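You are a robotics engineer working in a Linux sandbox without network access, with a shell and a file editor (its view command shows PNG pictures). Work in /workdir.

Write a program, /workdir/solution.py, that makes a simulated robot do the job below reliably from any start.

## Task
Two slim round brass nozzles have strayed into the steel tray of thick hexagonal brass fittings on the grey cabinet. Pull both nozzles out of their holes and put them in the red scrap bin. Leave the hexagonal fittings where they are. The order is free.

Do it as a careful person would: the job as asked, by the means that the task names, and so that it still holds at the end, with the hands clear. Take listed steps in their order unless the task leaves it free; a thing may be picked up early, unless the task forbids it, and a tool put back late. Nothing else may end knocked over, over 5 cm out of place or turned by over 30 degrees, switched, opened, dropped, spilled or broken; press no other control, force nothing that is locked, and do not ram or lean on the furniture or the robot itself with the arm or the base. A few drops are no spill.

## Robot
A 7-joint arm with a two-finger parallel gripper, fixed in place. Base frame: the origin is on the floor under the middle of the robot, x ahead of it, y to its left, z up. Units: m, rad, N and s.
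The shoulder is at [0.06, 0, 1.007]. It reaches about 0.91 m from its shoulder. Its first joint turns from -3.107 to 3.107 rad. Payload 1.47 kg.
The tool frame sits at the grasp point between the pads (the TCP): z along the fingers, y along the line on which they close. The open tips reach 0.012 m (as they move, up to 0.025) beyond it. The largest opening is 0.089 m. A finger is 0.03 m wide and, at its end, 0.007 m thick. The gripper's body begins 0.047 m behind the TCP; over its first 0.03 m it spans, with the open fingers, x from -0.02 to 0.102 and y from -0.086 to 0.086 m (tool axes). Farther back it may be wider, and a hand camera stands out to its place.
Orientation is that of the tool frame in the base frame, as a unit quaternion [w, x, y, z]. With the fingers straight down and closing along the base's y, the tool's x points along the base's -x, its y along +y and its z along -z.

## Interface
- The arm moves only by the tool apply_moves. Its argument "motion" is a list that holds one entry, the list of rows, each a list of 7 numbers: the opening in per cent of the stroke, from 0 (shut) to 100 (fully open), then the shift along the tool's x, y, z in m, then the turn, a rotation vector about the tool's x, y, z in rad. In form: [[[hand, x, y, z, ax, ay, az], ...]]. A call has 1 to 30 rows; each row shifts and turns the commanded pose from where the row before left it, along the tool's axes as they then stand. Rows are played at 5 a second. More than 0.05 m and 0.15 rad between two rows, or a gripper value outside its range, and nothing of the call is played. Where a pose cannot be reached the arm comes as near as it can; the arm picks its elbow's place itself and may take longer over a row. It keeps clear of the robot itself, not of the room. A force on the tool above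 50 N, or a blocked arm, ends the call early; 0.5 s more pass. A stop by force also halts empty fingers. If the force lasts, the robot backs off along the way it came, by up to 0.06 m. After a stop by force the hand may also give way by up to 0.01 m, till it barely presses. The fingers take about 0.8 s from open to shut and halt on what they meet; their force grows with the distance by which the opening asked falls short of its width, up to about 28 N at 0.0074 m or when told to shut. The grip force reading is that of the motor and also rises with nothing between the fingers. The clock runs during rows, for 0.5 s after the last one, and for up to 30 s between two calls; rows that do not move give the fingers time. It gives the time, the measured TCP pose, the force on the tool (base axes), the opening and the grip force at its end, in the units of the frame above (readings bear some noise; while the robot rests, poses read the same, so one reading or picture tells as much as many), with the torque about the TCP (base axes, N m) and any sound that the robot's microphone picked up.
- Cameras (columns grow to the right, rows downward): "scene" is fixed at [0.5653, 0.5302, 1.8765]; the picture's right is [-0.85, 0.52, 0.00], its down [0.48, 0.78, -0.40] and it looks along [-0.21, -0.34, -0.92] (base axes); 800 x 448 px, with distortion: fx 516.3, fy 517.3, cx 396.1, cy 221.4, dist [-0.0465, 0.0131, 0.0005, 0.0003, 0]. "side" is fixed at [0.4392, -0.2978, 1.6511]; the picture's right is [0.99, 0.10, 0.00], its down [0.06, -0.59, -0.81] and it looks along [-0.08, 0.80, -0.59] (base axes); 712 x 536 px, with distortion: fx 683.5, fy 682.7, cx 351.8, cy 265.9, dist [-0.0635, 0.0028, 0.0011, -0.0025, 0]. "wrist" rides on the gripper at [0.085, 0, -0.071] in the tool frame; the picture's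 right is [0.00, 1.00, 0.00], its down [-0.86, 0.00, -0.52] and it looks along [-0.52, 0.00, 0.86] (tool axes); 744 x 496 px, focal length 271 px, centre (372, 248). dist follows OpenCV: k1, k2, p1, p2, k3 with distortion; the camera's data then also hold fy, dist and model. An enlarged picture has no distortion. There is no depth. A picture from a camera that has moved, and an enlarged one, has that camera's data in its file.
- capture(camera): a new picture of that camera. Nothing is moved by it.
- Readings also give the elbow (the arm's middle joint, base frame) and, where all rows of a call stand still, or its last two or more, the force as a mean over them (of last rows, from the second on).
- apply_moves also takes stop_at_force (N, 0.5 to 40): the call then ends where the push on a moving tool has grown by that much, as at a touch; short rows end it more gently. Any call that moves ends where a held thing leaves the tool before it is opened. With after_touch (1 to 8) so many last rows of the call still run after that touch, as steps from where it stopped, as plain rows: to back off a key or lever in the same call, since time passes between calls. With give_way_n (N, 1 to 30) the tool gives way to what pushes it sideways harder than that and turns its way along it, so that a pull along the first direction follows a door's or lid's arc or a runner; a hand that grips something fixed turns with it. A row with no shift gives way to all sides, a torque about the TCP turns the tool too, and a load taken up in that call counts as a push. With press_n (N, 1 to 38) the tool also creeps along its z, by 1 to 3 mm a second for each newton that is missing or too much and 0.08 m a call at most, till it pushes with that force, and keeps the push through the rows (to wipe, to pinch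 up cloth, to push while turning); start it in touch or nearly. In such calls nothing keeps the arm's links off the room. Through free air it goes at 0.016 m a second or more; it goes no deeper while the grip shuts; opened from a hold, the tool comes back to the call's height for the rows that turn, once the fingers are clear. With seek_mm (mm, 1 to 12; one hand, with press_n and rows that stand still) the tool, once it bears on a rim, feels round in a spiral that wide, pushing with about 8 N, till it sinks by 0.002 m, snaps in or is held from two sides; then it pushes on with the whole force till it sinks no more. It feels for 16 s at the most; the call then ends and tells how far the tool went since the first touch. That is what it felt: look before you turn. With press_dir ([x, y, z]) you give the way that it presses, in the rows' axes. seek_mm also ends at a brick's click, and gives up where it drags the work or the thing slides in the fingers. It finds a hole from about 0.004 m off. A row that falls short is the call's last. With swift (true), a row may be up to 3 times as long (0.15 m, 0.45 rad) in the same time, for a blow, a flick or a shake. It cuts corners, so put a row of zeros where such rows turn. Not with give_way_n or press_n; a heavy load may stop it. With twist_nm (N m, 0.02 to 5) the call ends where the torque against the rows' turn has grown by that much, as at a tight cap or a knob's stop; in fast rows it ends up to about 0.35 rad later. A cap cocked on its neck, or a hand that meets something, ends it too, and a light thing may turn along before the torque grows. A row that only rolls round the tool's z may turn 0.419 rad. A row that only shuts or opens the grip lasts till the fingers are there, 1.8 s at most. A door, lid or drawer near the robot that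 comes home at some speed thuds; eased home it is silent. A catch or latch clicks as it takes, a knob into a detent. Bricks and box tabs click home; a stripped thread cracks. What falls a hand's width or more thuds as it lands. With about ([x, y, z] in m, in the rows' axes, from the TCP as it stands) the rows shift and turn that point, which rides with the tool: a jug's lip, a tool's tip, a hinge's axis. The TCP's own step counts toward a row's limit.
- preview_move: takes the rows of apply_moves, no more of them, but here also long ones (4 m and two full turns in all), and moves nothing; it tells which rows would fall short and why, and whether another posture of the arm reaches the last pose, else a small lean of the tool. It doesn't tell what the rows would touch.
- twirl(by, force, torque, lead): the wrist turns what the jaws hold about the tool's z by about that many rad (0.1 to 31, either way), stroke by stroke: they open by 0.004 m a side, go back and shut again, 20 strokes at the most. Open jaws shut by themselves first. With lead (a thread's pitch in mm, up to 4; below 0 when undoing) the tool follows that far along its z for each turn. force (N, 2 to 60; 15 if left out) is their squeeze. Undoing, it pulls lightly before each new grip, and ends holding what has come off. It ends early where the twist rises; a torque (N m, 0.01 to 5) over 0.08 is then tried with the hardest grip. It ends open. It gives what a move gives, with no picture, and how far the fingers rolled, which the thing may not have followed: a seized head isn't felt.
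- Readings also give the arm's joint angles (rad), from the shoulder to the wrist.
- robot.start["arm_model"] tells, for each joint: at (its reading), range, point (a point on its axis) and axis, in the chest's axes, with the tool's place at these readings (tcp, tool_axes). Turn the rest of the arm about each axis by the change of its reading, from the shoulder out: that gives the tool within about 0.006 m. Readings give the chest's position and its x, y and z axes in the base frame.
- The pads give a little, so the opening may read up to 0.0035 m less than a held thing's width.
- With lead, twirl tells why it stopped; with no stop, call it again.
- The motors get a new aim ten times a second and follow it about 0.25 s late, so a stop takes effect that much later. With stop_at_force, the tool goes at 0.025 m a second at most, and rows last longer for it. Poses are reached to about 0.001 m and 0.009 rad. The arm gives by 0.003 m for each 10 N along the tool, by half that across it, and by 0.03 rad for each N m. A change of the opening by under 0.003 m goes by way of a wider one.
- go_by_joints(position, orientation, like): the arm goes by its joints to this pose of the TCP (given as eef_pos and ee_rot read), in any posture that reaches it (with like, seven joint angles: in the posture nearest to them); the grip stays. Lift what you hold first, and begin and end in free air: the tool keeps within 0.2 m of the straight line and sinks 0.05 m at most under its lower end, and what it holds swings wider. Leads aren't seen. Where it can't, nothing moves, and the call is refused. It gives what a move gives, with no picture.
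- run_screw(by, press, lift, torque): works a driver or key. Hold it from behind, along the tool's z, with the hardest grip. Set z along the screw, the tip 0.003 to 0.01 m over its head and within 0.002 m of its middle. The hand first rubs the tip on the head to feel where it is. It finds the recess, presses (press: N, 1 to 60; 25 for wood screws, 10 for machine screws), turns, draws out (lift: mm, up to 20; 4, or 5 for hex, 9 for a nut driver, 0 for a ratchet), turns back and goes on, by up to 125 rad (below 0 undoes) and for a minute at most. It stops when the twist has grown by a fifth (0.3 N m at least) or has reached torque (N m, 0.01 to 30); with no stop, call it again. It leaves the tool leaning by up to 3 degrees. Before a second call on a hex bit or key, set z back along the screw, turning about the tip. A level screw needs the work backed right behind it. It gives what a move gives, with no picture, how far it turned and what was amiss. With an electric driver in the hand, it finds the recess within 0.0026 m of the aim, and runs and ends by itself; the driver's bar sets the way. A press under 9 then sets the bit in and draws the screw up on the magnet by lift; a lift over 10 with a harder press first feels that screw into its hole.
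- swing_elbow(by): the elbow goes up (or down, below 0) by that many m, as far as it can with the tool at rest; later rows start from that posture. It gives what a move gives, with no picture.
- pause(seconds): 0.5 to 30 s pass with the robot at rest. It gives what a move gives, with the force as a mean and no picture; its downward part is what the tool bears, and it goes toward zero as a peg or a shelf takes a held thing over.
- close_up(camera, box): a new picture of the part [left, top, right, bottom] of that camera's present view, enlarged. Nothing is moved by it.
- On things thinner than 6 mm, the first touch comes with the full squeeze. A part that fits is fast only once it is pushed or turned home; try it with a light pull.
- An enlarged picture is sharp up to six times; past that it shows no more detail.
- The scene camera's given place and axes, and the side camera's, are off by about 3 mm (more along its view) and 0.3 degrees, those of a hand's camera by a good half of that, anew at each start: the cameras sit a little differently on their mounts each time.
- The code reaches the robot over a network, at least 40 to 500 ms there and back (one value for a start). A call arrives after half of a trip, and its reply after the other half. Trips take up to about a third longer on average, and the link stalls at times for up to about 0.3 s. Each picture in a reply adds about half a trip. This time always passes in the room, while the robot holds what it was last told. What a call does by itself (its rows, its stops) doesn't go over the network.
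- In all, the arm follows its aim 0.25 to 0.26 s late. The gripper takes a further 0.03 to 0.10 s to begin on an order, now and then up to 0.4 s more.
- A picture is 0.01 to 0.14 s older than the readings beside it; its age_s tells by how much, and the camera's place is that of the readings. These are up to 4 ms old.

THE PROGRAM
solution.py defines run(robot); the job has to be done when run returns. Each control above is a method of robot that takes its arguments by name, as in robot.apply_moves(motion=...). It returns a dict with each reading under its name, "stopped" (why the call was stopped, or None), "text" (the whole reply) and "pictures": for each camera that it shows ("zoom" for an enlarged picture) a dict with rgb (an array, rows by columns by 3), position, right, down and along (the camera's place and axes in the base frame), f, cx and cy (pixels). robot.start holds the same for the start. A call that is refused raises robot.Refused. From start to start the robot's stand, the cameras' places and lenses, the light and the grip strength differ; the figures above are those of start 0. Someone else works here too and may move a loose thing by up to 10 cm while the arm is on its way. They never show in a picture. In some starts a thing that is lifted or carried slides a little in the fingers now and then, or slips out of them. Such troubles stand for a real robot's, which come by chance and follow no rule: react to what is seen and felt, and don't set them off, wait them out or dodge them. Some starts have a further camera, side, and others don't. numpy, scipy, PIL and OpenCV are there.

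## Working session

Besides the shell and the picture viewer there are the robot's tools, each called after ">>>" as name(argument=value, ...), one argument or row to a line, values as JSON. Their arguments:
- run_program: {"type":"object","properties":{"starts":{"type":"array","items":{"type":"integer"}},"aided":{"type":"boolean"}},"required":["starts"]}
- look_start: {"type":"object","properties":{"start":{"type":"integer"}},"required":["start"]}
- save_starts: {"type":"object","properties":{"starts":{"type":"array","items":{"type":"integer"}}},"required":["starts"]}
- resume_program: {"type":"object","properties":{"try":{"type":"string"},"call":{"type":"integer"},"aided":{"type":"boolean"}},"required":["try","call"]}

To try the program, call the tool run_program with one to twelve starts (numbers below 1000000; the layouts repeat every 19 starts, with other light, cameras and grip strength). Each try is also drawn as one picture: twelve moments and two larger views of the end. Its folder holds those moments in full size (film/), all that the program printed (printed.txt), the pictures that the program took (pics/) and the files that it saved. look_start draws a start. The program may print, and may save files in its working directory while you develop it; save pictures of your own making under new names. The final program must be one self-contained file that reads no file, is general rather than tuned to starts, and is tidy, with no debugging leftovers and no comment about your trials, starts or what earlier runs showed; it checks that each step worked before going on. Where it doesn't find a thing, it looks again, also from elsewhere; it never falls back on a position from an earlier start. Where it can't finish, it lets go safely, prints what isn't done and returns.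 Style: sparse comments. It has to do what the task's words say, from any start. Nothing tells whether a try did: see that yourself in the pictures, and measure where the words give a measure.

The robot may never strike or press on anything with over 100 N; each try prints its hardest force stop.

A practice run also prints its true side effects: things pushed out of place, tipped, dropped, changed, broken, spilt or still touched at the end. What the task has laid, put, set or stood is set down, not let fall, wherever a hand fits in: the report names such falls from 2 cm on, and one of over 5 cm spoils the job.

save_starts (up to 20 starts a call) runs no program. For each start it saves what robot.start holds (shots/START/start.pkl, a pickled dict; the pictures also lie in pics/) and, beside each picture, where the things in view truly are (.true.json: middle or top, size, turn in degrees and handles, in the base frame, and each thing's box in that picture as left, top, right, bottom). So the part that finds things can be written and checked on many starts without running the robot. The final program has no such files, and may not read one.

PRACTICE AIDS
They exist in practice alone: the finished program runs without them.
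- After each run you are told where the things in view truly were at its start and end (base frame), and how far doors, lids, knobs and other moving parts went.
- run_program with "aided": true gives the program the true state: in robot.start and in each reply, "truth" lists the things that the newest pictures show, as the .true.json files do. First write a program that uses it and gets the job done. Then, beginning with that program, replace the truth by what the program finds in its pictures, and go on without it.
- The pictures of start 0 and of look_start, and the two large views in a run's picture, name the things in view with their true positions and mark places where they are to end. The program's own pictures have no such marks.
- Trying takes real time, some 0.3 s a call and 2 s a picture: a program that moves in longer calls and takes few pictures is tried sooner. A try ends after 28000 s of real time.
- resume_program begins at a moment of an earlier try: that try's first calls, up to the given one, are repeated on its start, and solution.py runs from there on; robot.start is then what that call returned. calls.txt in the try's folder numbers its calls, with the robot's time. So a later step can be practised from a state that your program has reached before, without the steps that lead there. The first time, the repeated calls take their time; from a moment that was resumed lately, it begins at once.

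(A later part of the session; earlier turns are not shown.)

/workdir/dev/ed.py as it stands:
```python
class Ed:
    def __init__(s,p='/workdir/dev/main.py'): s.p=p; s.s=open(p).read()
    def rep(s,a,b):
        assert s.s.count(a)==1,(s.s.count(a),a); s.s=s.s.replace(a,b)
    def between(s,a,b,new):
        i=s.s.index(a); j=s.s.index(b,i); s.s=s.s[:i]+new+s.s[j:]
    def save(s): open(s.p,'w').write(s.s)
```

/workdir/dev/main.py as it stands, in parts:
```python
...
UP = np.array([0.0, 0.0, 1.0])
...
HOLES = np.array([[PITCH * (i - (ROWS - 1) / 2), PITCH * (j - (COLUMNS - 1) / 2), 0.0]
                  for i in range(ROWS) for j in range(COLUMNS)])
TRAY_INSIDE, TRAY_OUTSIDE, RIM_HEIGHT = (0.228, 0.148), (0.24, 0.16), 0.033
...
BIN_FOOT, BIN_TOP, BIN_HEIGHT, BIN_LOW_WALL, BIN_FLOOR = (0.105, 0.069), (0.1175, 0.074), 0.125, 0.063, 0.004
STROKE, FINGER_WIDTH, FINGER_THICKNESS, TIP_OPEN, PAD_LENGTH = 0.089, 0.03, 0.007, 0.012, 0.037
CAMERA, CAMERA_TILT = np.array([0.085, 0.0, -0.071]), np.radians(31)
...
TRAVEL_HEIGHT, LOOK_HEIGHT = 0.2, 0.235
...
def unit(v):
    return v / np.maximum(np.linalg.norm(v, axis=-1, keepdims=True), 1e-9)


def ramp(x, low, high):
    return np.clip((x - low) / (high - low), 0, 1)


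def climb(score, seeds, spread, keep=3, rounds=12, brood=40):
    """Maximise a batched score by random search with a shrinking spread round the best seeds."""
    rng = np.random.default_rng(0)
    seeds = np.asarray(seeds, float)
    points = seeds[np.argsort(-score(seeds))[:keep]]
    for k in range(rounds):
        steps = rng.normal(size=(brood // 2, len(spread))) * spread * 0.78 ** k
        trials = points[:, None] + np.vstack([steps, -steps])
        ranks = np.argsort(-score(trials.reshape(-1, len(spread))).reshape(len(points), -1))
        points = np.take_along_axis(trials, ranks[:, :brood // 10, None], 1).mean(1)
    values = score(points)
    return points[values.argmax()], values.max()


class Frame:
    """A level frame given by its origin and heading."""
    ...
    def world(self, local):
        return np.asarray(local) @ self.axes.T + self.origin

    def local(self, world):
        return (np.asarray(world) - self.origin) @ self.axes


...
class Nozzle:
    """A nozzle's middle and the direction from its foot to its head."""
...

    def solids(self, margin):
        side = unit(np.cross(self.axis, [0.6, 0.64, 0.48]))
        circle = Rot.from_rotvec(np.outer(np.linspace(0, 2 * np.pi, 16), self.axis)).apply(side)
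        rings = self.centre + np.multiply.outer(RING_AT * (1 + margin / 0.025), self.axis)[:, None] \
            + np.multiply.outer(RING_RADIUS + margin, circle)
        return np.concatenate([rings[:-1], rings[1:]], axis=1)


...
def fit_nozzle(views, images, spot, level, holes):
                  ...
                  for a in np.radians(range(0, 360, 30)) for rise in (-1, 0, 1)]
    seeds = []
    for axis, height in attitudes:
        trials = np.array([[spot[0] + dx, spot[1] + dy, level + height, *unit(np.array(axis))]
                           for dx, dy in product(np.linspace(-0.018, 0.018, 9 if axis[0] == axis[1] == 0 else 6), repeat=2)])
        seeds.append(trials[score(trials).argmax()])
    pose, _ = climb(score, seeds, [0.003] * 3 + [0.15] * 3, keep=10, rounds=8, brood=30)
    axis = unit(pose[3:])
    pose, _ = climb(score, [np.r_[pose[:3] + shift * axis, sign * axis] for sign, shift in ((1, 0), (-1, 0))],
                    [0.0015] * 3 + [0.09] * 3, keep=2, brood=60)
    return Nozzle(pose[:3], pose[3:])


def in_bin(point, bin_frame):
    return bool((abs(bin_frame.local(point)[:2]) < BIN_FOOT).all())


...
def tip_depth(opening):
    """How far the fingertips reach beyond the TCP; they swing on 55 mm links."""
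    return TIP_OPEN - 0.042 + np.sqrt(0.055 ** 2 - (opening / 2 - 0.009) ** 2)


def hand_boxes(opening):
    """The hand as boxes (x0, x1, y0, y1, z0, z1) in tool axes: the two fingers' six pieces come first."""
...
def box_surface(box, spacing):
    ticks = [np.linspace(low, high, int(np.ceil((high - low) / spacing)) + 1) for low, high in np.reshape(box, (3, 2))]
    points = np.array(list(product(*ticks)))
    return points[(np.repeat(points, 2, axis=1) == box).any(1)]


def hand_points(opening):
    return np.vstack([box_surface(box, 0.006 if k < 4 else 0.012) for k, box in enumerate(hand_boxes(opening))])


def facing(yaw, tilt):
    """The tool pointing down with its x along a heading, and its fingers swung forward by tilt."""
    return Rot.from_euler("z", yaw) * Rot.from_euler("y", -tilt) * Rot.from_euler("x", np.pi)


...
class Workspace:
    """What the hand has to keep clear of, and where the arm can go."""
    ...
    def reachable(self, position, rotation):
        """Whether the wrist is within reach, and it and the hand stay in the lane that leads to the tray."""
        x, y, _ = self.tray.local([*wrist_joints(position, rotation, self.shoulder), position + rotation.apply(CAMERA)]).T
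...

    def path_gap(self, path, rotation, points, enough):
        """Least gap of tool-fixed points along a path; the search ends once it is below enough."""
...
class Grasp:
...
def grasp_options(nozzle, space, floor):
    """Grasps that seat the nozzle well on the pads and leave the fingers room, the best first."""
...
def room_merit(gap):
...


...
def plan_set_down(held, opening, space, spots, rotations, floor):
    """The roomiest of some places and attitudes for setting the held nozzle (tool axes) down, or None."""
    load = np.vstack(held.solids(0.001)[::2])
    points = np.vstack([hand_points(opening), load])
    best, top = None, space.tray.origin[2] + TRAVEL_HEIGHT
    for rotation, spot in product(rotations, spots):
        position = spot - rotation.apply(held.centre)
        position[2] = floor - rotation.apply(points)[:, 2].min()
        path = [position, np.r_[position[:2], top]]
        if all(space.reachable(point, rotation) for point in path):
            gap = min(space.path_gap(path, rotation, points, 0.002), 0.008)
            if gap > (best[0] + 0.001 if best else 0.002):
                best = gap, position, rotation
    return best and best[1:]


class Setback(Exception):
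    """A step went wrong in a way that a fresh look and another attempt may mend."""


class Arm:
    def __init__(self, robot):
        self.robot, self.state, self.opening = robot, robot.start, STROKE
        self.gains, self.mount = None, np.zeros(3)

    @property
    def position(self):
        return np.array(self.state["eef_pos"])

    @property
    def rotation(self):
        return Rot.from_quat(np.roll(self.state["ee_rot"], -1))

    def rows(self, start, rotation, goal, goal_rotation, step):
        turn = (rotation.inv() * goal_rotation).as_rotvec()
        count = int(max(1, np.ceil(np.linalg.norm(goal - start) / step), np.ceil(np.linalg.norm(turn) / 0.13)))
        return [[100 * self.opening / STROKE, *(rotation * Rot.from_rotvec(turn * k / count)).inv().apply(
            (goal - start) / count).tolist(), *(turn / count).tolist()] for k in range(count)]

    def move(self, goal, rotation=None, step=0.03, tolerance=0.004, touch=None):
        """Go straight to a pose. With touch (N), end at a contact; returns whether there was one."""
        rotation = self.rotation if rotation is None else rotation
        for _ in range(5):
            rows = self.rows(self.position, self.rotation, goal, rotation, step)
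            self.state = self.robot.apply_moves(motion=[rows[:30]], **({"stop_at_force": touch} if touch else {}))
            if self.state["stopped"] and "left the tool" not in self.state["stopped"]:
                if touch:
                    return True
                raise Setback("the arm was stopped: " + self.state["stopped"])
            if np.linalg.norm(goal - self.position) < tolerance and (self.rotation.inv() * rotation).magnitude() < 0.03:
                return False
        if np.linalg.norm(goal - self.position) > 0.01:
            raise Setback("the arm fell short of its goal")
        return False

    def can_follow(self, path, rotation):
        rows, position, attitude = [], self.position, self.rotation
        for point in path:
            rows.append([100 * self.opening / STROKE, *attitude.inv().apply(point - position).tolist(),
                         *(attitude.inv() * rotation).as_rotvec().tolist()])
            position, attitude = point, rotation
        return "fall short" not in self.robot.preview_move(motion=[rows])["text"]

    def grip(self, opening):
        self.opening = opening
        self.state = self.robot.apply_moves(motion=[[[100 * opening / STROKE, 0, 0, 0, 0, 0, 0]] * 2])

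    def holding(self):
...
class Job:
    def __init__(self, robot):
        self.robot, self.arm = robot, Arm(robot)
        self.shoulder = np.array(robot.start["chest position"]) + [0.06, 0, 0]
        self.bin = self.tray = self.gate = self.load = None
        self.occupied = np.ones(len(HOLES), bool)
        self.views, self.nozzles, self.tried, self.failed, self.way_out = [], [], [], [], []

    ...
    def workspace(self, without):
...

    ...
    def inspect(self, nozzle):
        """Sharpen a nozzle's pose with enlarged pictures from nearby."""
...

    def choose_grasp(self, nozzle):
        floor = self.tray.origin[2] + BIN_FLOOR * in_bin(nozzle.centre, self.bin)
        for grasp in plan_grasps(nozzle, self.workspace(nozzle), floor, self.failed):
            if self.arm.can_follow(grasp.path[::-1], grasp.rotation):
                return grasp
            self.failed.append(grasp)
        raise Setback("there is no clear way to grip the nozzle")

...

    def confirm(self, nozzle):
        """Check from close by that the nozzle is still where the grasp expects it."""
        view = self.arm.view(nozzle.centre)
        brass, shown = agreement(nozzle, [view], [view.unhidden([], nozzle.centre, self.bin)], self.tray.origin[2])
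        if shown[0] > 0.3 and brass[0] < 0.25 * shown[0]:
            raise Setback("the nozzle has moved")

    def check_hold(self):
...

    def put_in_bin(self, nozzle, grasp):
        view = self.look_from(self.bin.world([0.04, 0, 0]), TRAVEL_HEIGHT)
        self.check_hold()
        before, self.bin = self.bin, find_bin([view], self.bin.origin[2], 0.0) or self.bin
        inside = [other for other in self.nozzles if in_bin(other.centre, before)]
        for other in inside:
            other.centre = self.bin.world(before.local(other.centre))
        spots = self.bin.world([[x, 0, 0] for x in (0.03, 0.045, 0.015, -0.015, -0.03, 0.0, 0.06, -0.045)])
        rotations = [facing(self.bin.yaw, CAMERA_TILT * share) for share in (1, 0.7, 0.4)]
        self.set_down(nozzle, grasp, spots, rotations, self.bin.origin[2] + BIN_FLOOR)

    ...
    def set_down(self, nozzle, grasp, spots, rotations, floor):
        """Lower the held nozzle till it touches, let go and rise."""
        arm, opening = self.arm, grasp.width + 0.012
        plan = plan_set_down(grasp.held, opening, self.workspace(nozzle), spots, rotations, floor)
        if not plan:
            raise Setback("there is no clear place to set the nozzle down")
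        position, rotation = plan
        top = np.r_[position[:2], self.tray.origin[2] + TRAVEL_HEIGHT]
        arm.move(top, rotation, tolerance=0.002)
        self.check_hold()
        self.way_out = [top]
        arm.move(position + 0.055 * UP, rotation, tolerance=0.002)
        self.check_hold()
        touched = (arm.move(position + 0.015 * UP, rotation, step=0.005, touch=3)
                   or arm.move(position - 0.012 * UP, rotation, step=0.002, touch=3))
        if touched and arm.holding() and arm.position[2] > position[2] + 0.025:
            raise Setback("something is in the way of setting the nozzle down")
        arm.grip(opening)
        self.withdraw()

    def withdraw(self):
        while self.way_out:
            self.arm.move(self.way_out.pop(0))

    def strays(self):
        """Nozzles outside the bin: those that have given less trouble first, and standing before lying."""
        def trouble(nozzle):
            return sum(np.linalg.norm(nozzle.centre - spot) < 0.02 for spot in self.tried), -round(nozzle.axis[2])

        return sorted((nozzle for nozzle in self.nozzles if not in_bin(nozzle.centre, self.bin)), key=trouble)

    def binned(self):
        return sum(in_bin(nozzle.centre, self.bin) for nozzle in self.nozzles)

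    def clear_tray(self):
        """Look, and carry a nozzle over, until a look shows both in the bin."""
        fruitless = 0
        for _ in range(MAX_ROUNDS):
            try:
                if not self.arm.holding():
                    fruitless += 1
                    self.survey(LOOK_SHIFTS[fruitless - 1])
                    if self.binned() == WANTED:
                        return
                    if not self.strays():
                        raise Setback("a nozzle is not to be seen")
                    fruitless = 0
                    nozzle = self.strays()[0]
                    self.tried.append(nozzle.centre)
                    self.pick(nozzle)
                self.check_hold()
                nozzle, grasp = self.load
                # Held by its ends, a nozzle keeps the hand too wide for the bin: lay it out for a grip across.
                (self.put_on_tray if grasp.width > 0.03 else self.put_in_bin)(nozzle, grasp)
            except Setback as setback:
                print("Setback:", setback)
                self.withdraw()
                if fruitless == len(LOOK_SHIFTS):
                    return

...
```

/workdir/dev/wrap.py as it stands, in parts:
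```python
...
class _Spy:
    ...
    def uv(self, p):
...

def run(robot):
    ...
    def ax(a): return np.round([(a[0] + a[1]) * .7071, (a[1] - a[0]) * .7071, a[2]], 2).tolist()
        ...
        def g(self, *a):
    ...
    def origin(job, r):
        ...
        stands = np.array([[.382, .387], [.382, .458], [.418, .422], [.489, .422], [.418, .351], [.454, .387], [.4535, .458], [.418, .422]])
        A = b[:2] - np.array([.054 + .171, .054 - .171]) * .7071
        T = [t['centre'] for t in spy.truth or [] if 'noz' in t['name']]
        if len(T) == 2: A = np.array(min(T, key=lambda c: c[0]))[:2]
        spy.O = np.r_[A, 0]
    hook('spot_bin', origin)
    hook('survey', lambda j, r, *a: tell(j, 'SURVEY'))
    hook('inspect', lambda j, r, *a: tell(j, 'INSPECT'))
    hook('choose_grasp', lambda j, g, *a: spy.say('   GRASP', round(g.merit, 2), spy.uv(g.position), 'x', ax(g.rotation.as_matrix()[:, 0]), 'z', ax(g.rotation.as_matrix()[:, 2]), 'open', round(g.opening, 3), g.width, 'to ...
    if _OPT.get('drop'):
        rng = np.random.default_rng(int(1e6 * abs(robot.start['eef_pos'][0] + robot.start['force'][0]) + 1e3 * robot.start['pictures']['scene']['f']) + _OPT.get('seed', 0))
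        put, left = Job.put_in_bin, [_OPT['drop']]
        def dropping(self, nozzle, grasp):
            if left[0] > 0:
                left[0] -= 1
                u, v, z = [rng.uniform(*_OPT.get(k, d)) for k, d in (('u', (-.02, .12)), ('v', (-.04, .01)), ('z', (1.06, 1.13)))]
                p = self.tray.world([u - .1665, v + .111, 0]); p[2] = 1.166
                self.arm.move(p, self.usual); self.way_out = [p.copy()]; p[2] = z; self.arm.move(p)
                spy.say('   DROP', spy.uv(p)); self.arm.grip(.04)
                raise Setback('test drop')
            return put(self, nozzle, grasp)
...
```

```bash
cd /workdir/dev && cp main.py main_v1.py && python - <<'P'
from ed import Ed
e=Ed()
e.between('def hand_points(opening):','def facing(', '''def hand_points(opening):
    """Points on the hand, and round the space that its pads sweep as they close."""
    x, w, tip = FINGER_WIDTH / 2, opening / 2, tip_depth(opening)
    boxes = [(-x, x, -w, w, tip - PAD_LENGTH, tip), *hand_boxes(opening)]
    return np.vstack([box_surface(box, 0.005 if k < 5 else 0.012) for k, box in enumerate(boxes)])


''')
e.between('    def path_gap(','@dataclass','''    def path_gap(self, path, points, enough):
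        """Least gap of tool-fixed points along a path of poses; the search ends once it is below enough."""
        if not all(self.reachable(*pose) for pose in path):
            return 0
        least = 0.02
        for start, end in zip(path, path[1:]):
            for position, rotation in steps(start, end, 0.012)[:-1]:
                placed = position + rotation.apply(points)
                placed = placed[placed[:, 2] < self.tray.origin[2] + BIN_HEIGHT + 0.01]
                least = min(least, self.gap(placed).min(initial=1))
                if least < enough:
                    return least
        return least


''')
e.rep('''def wrist_joints(''','''def steps(start, end, length):
    """Evenly spaced poses from one pose to another, both included."""
    shift, turn = end[0] - start[0], (start[1].inv() * end[1]).as_rotvec()
    count = int(np.ceil(max(1, np.linalg.norm(shift) / length, np.linalg.norm(turn) / 0.13)))
    return [(start[0] + t * shift, start[1] * Rot.from_rotvec(t * turn)) for t in np.linspace(0, 1, count + 1)]


def wrist_joints(''')
e.between('def plan_grasps(','def plan_set_down(','''def ways_out(position, rotation, out, space):
    """Paths from a grip to the travel height, each with a penalty for carrying the nozzle beyond the tray."""
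    z, lifted = rotation.apply(UP), position + 0.025 * out
    usual = facing(space.tray.yaw, CAMERA_TILT).apply(UP)
    eased = Rot.from_rotvec(unit(np.cross(z, usual)) * np.arccos(np.clip(z @ usual, -1, 1))) * rotation
    for way, attitude in product((UP, unit(2 * UP - z), -z), (rotation, eased)):
        top = lifted + way * (space.tray.origin[2] + TRAVEL_HEIGHT - lifted[2]) / way[2]
        beyond = (abs(space.tray.local(top)[:2]) - TRAY_INSIDE + 0.02).max()
        yield (0.6 * ramp(beyond, 0, 0.04),
               [(position, rotation), (lifted, rotation), (lifted + 0.025 * way, rotation), (top, attitude)])


def plan_grasps(nozzle, space, floor, failed):
    """Grasps with a clear, reachable way in and out, the best first."""
    sunk = nozzle.centre[2] - 0.025 * abs(nozzle.axis[2]) < floor - 0.002
    out = nozzle.axis * np.sign(nozzle.axis[2]) if sunk else UP
    shapes, grasps = {}, []
    for merit, room, position, rotation, opening, width in grasp_options(nozzle, space, floor):
        bar = grasps[3].merit if len(grasps) > 3 else -np.inf
        if merit + room_merit(room) <= bar:
            break
        merit -= 0.5 * sum(old.resembles(position, rotation) for old in failed)
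        if opening not in shapes:
            shapes[opening] = hand_points(opening)
        points, best = shapes[opening], None
        room = min(room, space.gap(position + rotation.apply(points[points[:, 2] > 0.005])).min())
        if room < 0.001 or merit + room_merit(room) <= bar:
            continue
        room = min(room, space.gap(position + rotation.apply(points)).min())
        for penalty, path in ways_out(position, rotation, out, space):
            if room >= 0.001 and merit + room_merit(room) - penalty > bar + 0.02:
                gap = min(room, space.path_gap(path, points, 0.001))
                if gap >= 0.001 and merit + room_merit(gap) - penalty > bar:
                    bar = merit + room_merit(gap) - penalty
                    best = Grasp(bar, opening, width, path)
        grasps = sorted(grasps + [best] * bool(best), key=lambda grasp: -grasp.merit)
    return grasps


''')
e.between('    merit: float','def grasp_attitudes','''    merit: float
    opening: float
    width: float
    path: list
    held: Nozzle = None

    def resembles(self, position, rotation):
        seat, attitude = self.path[0]
        return np.linalg.norm(position - seat) < 0.015 and (rotation.inv() * attitude).magnitude() < 0.3


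''')
e.save()
P
cat > t_feas.py <<'P'
import sys,time
from main import *
np.set_printoptions(suppress=True,linewidth=200,precision=3)
STANDS=[(.382,.387),(.418,.422),(.489,.422),(.382,.458)]
def cell(k):
    F=Frame(*STANDS[k],0,np.pi/4)
    tray=Frame(*F.world([.1665,-.111,.9655]),np.pi/4); b=Frame(*F.world([.054,-.172,.9655]),np.pi/4)
    H=tray.world(HOLES); fit=H[F.local(H)[:,0]>.17]
    return F,tray,b,fit,np.array([.06,0,1.007])
def clearance(n,space):
    return space.gap(np.vstack(n.solids(0)[::2])).min()
def sample(rng,F,space,near):
    while True:
        a=rng.uniform(0,2*np.pi)
        n=Nozzle(F.world([rng.uniform(-.06,.175),rng.uniform(-.10,.04),.9765]),[np.cos(a),np.sin(a),-.12])
        c=clearance(n,space)
        if c>0 and (c<.002 if near else True): return n
if __name__=='__main__':
    rng=np.random.default_rng(int(sys.argv[1])); near=int(sys.argv[2]); M=[]
    for i in range(int(sys.argv[3])):
        k=rng.integers(4); F,tray,b,fit,sh=cell(k); space=Workspace(tray,b,fit,[],sh)
        n=sample(rng,F,space,near); t=time.time(); G=plan_grasps(n,space,tray.origin[2],[])
        M.append(G[0].merit if G else -9)
        print(k,F.local(n.centre)[:2],(n.axis@F.axes)[:2],'%.1fs'%(time.time()-t),*([round(G[0].merit,2),G[0].width,round(G[0].opening,3),'top',F.local(G[0].path[-1][0])[:2]] if G else ['NONE']),flush=True)
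    M=np.array(M); print('none',(M==-9).mean(),'<1',(M<1).mean(),'<1.5',(M<1.5).mean())
P
(OMP_NUM_THREADS=1 timeout 500 python t_feas.py 0 0 40 > f0.txt &) ; OMP_NUM_THREADS=1 timeout 500 python t_feas.py 1 1 40 > f1.txt; sleep 5; cat f0.txt f1.txt
```

```text
3 [ 0.154 -0.015] [-0.376 -0.919] 2.3s 0.41 0.022 0.03 top [ 0.146 -0.014]
2 [ 0.111 -0.075] [ 0.834 -0.539] 1.1s NONE
0 [ 0.01  -0.041] [-0.859  0.498] 2.9s 2.25 0.022 0.036 top [ 0.011 -0.041]
3 [-0.031 -0.006] [ 0.815 -0.567] 2.4s 1.93 0.022 0.036 top [-0.028 -0.008]
2 [ 0.101 -0.009] [ 0.613 -0.781] 1.8s 1.95 0.022 0.046 top [ 0.098 -0.006]
2 [ 0.031 -0.081] [-0.915 -0.385] 5.6s NONE
2 [ 0.013 -0.032] [-0.805  0.582] 2.9s 2.16 0.022 0.046 top [ 0.016 -0.036]
2 [ 0.16 -0.05] [ 0.09  -0.989] 0.6s NONE
2 [ 0.08  -0.053] [0.325 0.938] 6.9s 1.36 0.022 0.046 top [ 0.074 -0.049]
2 [ 0.149 -0.068] [-0.103  0.987] 0.6s NONE
2 [0.136 0.01 ] [ 0.96  -0.253] 1.0s 0.6 0.016 0.03 top [0.065 0.005]
2 [-0.025 -0.037] [0.24  0.963] 2.7s 1.96 0.016 0.04 top [-0.019 -0.015]
3 [ 0.098 -0.072] [0.458 0.881] 10.5s -0.21 0.016 0.03 top [ 0.099 -0.045]
3 [ 0.057 -0.04 ] [ 0.476 -0.871] 2.5s 2.31 0.022 0.046 top [ 0.052 -0.03 ]
3 [ 0.057 -0.026] [-0.667 -0.735] 1.1s 2.57 0.022 0.046 top [ 0.065 -0.017]
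2 [0.037 0.003] [-0.528 -0.841] 1.5s 2.08 0.016 0.04 top [ 0.028 -0.012]
2 [-0.033  0.002] [ 0.348 -0.93 ] 3.4s 1.8 0.016 0.03 top [-0.025 -0.019]
2 [0.169 0.025] [0.982 0.148] 0.5s NONE
1 [-0.005  0.012] [-0.608  0.785] 2.1s 2.2 0.022 0.036 top [0.002 0.003]
3 [ 0.003 -0.025] [ 0.298 -0.947] 1.5s 2.44 0.022 0.046 top [-0.001 -0.013]
2 [ 0.118 -0.028] [ 0.769 -0.628] 1.0s 2.2 0.022 0.046 top [ 0.108 -0.021]
1 [ 0.021 -0.04 ] [ 0.927 -0.356] 4.3s 2.18 0.022 0.036 top [ 0.014 -0.035]
3 [ 0.001 -0.066] [-0.917  0.382] 11.8s 0.41 0.016 0.024 top [-0.052 -0.037]
3 [ 0.078 -0.022] [0.514 0.849] 1.5s 2.55 0.022 0.046 top [ 0.077 -0.024]
3 [ 0.008 -0.042] [-0.912  0.392] 3.9s 2.14 0.022 0.036 top [ 0.01  -0.041]
3 [ 0.07  -0.017] [0.035 0.992] 1.3s 2.48 0.022 0.046 top [ 0.07  -0.019]
0 [ 0.133 -0.042] [ 0.864 -0.489] 3.0s 2.41 0.022 0.046 top [ 0.122 -0.035]
3 [ 0.093 -0.062] [ 0.951 -0.285] 8.6s 1.5 0.0166 0.031 top [ 0.041 -0.032]
3 [ 0.029 -0.04 ] [ 0.91  -0.397] 4.0s 2.26 0.022 0.036 top [ 0.022 -0.035]
2 [ 0.06  -0.052] [ 0.039 -0.992] 3.0s 1.98 0.022 0.036 top [ 0.058 -0.046]
2 [-0.027 -0.006] [0.715 0.689] 1.9s 2.18 0.022 0.03 top [-0.028 -0.008]
3 [-0.021 -0.045] [-0.84 -0.53] 4.7s 2.12 0.0166 0.041 top [ 0.    -0.027]
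3 [ 0.076 -0.073] [-0.915  0.386] 7.0s NONE
3 [-0.016 -0.006] [0.338 0.934] 1.4s 2.43 0.022 0.046 top [-0.017 -0.008]
2 [0.057 0.004] [ 0.939 -0.323] 1.9s 1.98 0.022 0.03 top [0.056 0.003]
0 [ 0.057 -0.077] [-0.991 -0.057] 8.8s 0.47 0.05 0.074 top [ 0.056 -0.064]
1 [ 0.107 -0.036] [0.348 0.93 ] 5.8s 1.87 0.022 0.036 top [ 0.101 -0.043]
2 [-0.014  0.013] [-0.951  0.284] 2.0s 1.89 0.0166 0.025 top [0.002 0.005]
3 [ 0.136 -0.047] [ 0.924 -0.364] 2.6s 2.05 0.022 0.046 top [ 0.094 -0.024]
1 [0.106 0.01 ] [ 0.964 -0.236] 2.6s 1.58 0.016 0.03 top [0.13  0.004]
none 0.15 <1 0.275 <1.5 0.3
1 [0.101 0.01 ] [-0.339 -0.933] 3.4s 1.8 0.022 0.036 top [0.098 0.004]
2 [0.141 0.021] [ 0.956 -0.268] 0.8s NONE
3 [0.142 0.003] [-0.985  0.124] 1.5s 2.14 0.022 0.036 top [0.148 0.   ]
3 [ 0.135 -0.075] [-0.415 -0.902] 7.9s 0.94 0.0166 0.025 top [ 0.141 -0.045]
0 [ 0.075 -0.082] [-0.901  0.417] 6.9s NONE
2 [0.087 0.012] [0.603 0.789] 1.4s 2.01 0.0166 0.041 top [ 0.067 -0.009]
2 [-0.028  0.011] [-0.009 -0.993] 1.5s 2.1 0.022 0.036 top [-0.028  0.013]
3 [ 0.142 -0.039] [0.984 0.133] 4.2s 1.68 0.022 0.036 top [ 0.123 -0.026]
0 [0.033 0.026] [-0.982  0.149] 6.5s -0.61 0.05 0.058 top [0.032 0.013]
1 [0.048 0.012] [0.436 0.892] 1.4s 2.41 0.022 0.046 top [0.043 0.001]
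0 [0.101 0.014] [-0.759 -0.64 ] 2.0s 1.96 0.016 0.03 top [ 0.084 -0.   ]
2 [-0.04 -0.01] [-0.615 -0.779] 4.0s 1.58 0.022 0.03 top [-0.027  0.002]
1 [ 0.015 -0.076] [-0.68   0.724] 10.0s NONE
2 [-0.035 -0.064] [ 0.823 -0.556] 7.1s NONE
3 [ 0.084 -0.077] [ 0.658 -0.744] 9.6s NONE
0 [ 0.144 -0.043] [0.992 0.027] 5.7s 1.85 0.022 0.03 top [ 0.145 -0.04 ]
2 [-0.01   0.025] [0.993 0.021] 4.6s 0.71 0.05 0.064 top [-0.01   0.015]
3 [ 0.142 -0.083] [0.934 0.337] 1.8s NONE
0 [ 0.082 -0.088] [-0.967 -0.225] 6.1s NONE
3 [-0.041 -0.019] [-0.593  0.796] 6.7s 1.51 0.0166 0.041 top [-0.026 -0.034]
2 [0.143 0.01 ] [0.428 0.896] 1.1s 1.42 0.0166 0.031 top [ 0.11  -0.003]
0 [0.114 0.01 ] [-0.032 -0.992] 1.9s 2.44 0.022 0.046 top [0.114 0.012]
3 [-0.007  0.014] [-0.713  0.691] 1.7s 2.13 0.0166 0.041 top [ 0.01  -0.005]
1 [-0.034 -0.033] [-0.963 -0.242] 4.8s 2.19 0.022 0.03 top [-0.023 -0.03 ]
0 [0.136 0.011] [-0.157  0.98 ] 3.2s 1.96 0.022 0.036 top [0.136 0.002]
0 [ 0.081 -0.08 ] [-0.871  0.477] 6.5s NONE
2 [-0.036 -0.083] [-0.943 -0.311] 6.4s NONE
3 [-0.035  0.012] [-0.834 -0.538] 6.2s NONE
1 [ 0.146 -0.058] [ 0.991 -0.061] 4.4s 1.16 0.0166 0.031 top [ 0.123 -0.05 ]
3 [ 0.089 -0.084] [0.94  0.319] 4.0s NONE
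0 [ 0.094 -0.077] [-0.746  0.655] 7.8s NONE
2 [ 0.146 -0.012] [-0.972  0.203] 1.3s 1.8 0.022 0.046 top [ 0.142 -0.014]
3 [0.015 0.01 ] [-0.211 -0.97 ] 1.7s 2.17 0.022 0.046 top [0.014 0.007]
0 [ 0.147 -0.059] [ 0.952 -0.281] 5.9s 1.69 0.0166 0.031 top [ 0.123 -0.046]
1 [ 0.148 -0.02 ] [0.865 0.487] 1.9s 1.86 0.0166 0.031 top [ 0.12  -0.032]
1 [-0.048 -0.055] [ 0.191 -0.974] 9.5s NONE
1 [ 0.016 -0.083] [-0.886 -0.448] 6.3s NONE
3 [0.159 0.02 ] [-0.924 -0.364] 1.0s NONE
3 [ 0.03  -0.087] [-0.987  0.111] 5.7s NONE
0 [ 0.123 -0.087] [0.972 0.203] 3.3s NONE
none 0.425 <1 0.5 <1.5 0.55
```

View /workdir/runs/012_start1/film.png

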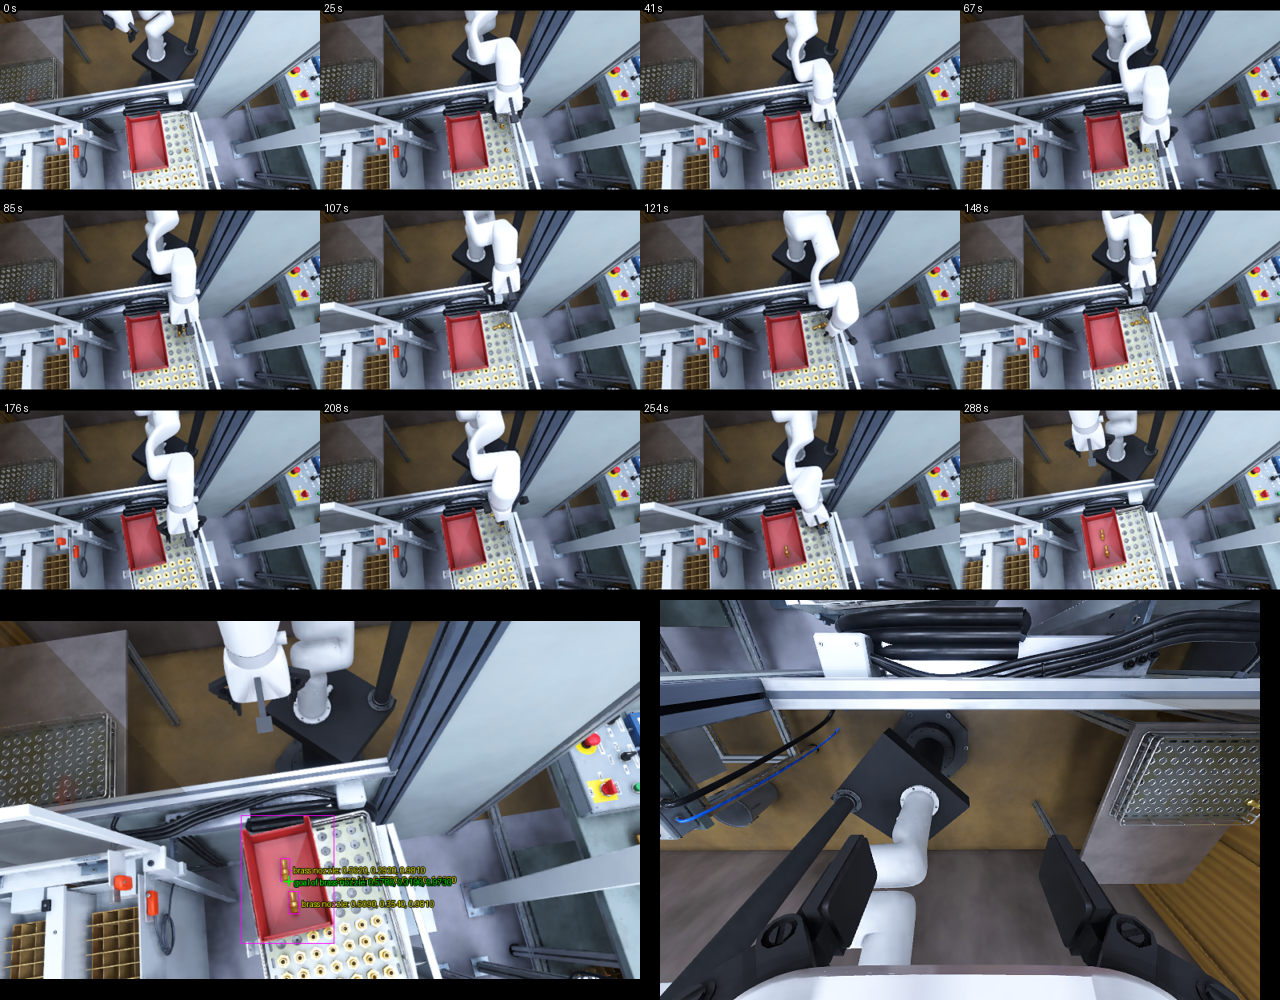

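```bash
cd /workdir/dev && python - <<'P'
from ed import Ed
e=Ed()
e.between('        path = [position, np.r_[position[:2], top]]','class Setback','''        path = [(position, rotation), (np.r_[position[:2], top], rotation)]
        gap = min(space.path_gap(path, points, 0.002), 0.008)
        if gap > least:
            least, best = gap + 0.001, path
    return best


''')
e.rep('best, top = None, space.tray.origin[2] + TRAVEL_HEIGHT','best, least, top = None, 0.002, space.tray.origin[2] + TRAVEL_HEIGHT')
e.rep('"""The roomiest of some places and attitudes for setting the held nozzle (tool axes) down, or None."""','"""The way up from the roomiest of some places and attitudes for the held nozzle (tool axes), or None."""')
e.between('    def rows(self, start','    def grip(self','''    @property
    def pose(self):
        return self.position, self.rotation

    @property
    def force(self):
        return np.linalg.norm(self.state["force"])

    def rows(self, poses):
        return [[100 * self.opening / STROKE, *rotation.inv().apply(goal - position).tolist(),
                 *(rotation.inv() * attitude).as_rotvec().tolist()]
                for (position, rotation), (goal, attitude) in zip(poses, poses[1:])]

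    def move(self, goal, rotation=None, step=0.03, tolerance=0.004, touch=None):
        """Go straight to a pose. With touch (N), end at a contact; returns whether there was one."""
        rotation = self.rotation if rotation is None else rotation
        guard = {"stop_at_force": touch} if touch else {}
        for _ in range(5):
            rows = self.rows(steps(self.pose, (goal, rotation), step))
            self.state = self.robot.apply_moves(motion=[rows[:30]], **guard)
            stopped = self.state["stopped"] and "left the tool" not in self.state["stopped"]
            if touch and (stopped or self.force > touch + 2):
                return True
            if stopped or self.force > 15:
                raise Setback("the arm met something")
            if np.linalg.norm(goal - self.position) < tolerance and angle(self.rotation, rotation) < 0.03:
                return False
        if np.linalg.norm(goal - self.position) > 0.01:
            raise Setback("the arm fell short of its goal")
        return False

    def can_follow(self, path):
        return "fall short" not in self.robot.preview_move(motion=[self.rows([self.pose, *path])])["text"]

''')
e.rep('''def climb(''','''def angle(first, second):
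    return (first.inv() * second).magnitude()


def climb(''')
e.rep("(rotation.inv() * attitude).magnitude() < 0.3","angle(rotation, attitude) < 0.3")
e.rep("self.views, self.nozzles, self.tried, self.failed, self.way_out = [], [], [], [], []","self.views, self.nozzles, self.tried, self.way_out = [], [], [], []")
e.between('    def choose_grasp(','    def confirm(','''    def grasps(self, nozzle):
        return plan_grasps(nozzle, self.workspace(nozzle), self.tray.origin[2], self.tried)

    def choose_grasp(self, nozzle):
        for grasp in self.grasps(nozzle):
            self.tried.append(grasp)
            if self.arm.can_follow(grasp.path[::-1]):
                return grasp
        raise Setback("there is no clear way to grip the nozzle")

    def pick(self, nozzle):
        """Grip a nozzle and lift it to the travel height."""
        arm = self.arm
        self.inspect(nozzle)
        grasp = self.choose_grasp(nozzle)
        seat, lifted, hover, top = grasp.path
        arm.opening = grasp.opening
        arm.move(*top)
        self.way_out = [top]
        arm.move(*hover, tolerance=0.002)
        self.confirm(nozzle)
        self.way_out = [hover, top]
        blocked = arm.move(*lifted, step=0.005, tolerance=0.0015, touch=5)
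        if not blocked:
            self.way_out = [lifted, hover, top]
            blocked = arm.move(*seat, step=0.003, tolerance=0.0012, touch=4)
        if blocked:
            if np.linalg.norm(arm.position - seat[0]) > 0.004:
                raise Setback("the fingers met something on the way to the nozzle")
            arm.move(arm.position + 0.0015 * UP)
        arm.grip(0)
        grasp.held = nozzle.relative_to(*arm.pose)
        if not 0.009 < arm.state["width"] < max(grasp.width + 0.004, 0.026):
            arm.grip(grasp.opening)
            raise Setback("the fingers did not close on the nozzle")
        if arm.move(*lifted, step=0.005, touch=10):
            arm.grip(grasp.opening)
            raise Setback("the nozzle is caught")
        self.load, self.way_out = (nozzle, grasp), [hover, top]
        self.withdraw()

''')
e.rep('''    def solids(self, margin):''','''    def relative_to(self, position, rotation):
        return Nozzle(rotation.inv().apply(self.centre - position), rotation.inv().apply(self.axis))

    def solids(self, margin):''')
e.between('        plan = plan_set_down(','        self.check_hold()\n        self.way_out = [top]','''        path = plan_set_down(grasp.held, opening, self.workspace(nozzle), spots, rotations, floor)
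        if not path:
            raise Setback("there is no clear place to set the nozzle down")
        (position, rotation), top = path
        arm.move(*top, tolerance=0.002)
''')
e.rep("self.arm.move(self.way_out.pop(0))","self.arm.move(*self.way_out.pop(0))")
e.between('    def strays(self):','    def binned(','''    def easiest_stray(self):
        def ease(nozzle):
            return max((grasp.merit for grasp in self.grasps(nozzle)), default=-np.inf)

        strays = [nozzle for nozzle in self.nozzles if not in_bin(nozzle.centre, self.bin)]
        if not strays:
            raise Setback("a nozzle is not to be seen")
        return max(strays, key=ease) if len(strays) > 1 else strays[0]

''')
e.between('                    if not self.strays():','                self.check_hold()\n                nozzle, grasp','''                    nozzle = self.easiest_stray()
                    fruitless = 0
                    self.pick(nozzle)
''')
e.rep("def plan_grasps(nozzle, space, floor, failed):","def plan_grasps(nozzle, space, floor, tried):")
e.rep("for old in failed)","for old in tried)")
e.rep('''    pose, _ = climb(score, [np.r_[pose[:3] + shift * axis, sign * axis] for sign, shift in ((1, 0), (-1, 0))],
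                    [0.0015] * 3 + [0.09] * 3, keep=2, brood=60)''','''    either_way = [np.r_[pose[:3], axis], np.r_[pose[:3], -axis]]
    pose, _ = climb(score, either_way, [0.0015] * 3 + [0.09] * 3, keep=2, brood=60)''')
e.save()
w=Ed('/workdir/dev/wrap.py')
w.rep("spy.uv(g.position), 'x', ax(g.rotation.as_matrix()[:, 0]), 'z', ax(g.rotation.as_matrix()[:, 2])","spy.uv(g.path[0][0]), 'x', ax(g.path[0][1].as_matrix()[:, 0]), 'z', ax(g.path[0][1].as_matrix()[:, 2])")
w.rep("spy.uv(g.path[-1])))","spy.uv(g.path[-1][0])))")
w.rep("self.way_out = [p.copy()]","self.way_out = [(p.copy(), self.usual)]")
w.save()
P
cat > t_nat.py <<'P'
from t_feas import *
rng=np.random.default_rng(int(sys.argv[1])); M=[]
for i in range(int(sys.argv[2])):
    k=i%4; F,tray,b,fit,sh=cell(k); space=Workspace(tray,b,fit,[],sh)
    o=np.array([.111*(i//4%2),0])
    while True:
        a=rng.uniform(0,2*np.pi); r=rng.uniform(.01,.055); h=a+rng.normal()*.8+np.pi*(rng.random()<.3)
        ok=False
        for rr in np.arange(r,0,-.001):
            n=Nozzle(F.world([*(o+rr*np.array([np.cos(a),np.sin(a)])),.9765]),F.axes@[np.cos(h),np.sin(h),-.12])
            if clearance(n,space)>0: ok=True;break
        if ok: break
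    t=time.time(); G=plan_grasps(n,space,tray.origin[2],[]); M.append(G[0].merit if G else -9)
    if M[-1]<1: print(k,F.local(n.centre)[:2],(n.axis@F.axes)[:2],'%.1fs'%(time.time()-t),*([round(G[0].merit,2),G[0].width,round(G[0].opening,3),'top',F.local(G[0].path[-1][0])[:2]] if G else ['NONE']),flush=True)
M=np.array(M); print('none',(M==-9).mean(),'<1',(M<1).mean(),'<1.5',(M<1.5).mean())
P
(OMP_NUM_THREADS=1 timeout 550 python t_nat.py 0 96 > f0.txt &) ; OMP_NUM_THREADS=1 timeout 550 python t_nat.py 1 96 > f1.txt; sleep 20; cat f0.txt f1.txt
```

```text
3 [-0.022  0.018] [-0.878 -0.463] 4.3s 0.21 0.016 0.024 top [-0.036  0.006]
0 [-0.008  0.026] [-0.993 -0.002] 2.9s 0.71 0.05 0.074 top [-0.008  0.016]
2 [-0.02   0.021] [0.903 0.413] 3.8s 0.48 0.0166 0.025 top [-0.042  0.006]
3 [0.136 0.01 ] [ 0.833 -0.54 ] 1.6s 0.84 0.022 0.03 top [0.131 0.004]
2 [0.009 0.025] [ 0.991 -0.058] 3.6s 0.62 0.05 0.064 top [0.009 0.015]
2 [ 0.116 -0.051] [-0.093  0.988] 1.6s 0.82 0.022 0.03 top [ 0.111 -0.064]
3 [0.155 0.021] [0.922 0.368] 0.8s 0.34 0.0166 0.025 top [0.133 0.006]
3 [0.073 0.02 ] [-0.927 -0.356] 3.4s 0.63 0.016 0.024 top [0.049 0.006]
0 [0.035 0.021] [-0.974  0.193] 4.0s 0.18 0.05 0.064 top [0.034 0.008]
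3 [0.009 0.022] [-0.935  0.333] 3.8s 0.51 0.0166 0.025 top [0.032 0.006]
none 0.0 <1 0.10416666666666667 <1.5 0.1875
0 [0.13  0.021] [-0.97  -0.213] 3.3s -0.34 0.05 0.058 top [0.128 0.011]
1 [-0.034  0.026] [-0.985  0.124] 3.9s NONE
0 [0.149 0.019] [ 0.948 -0.296] 2.7s NONE
1 [0.009 0.023] [0.951 0.285] 3.9s NONE
0 [0.084 0.025] [-0.977  0.176] 3.9s -0.69 0.05 0.058 top [0.082 0.012]
none 0.03125 <1 0.052083333333333336 <1.5 0.16666666666666666
```

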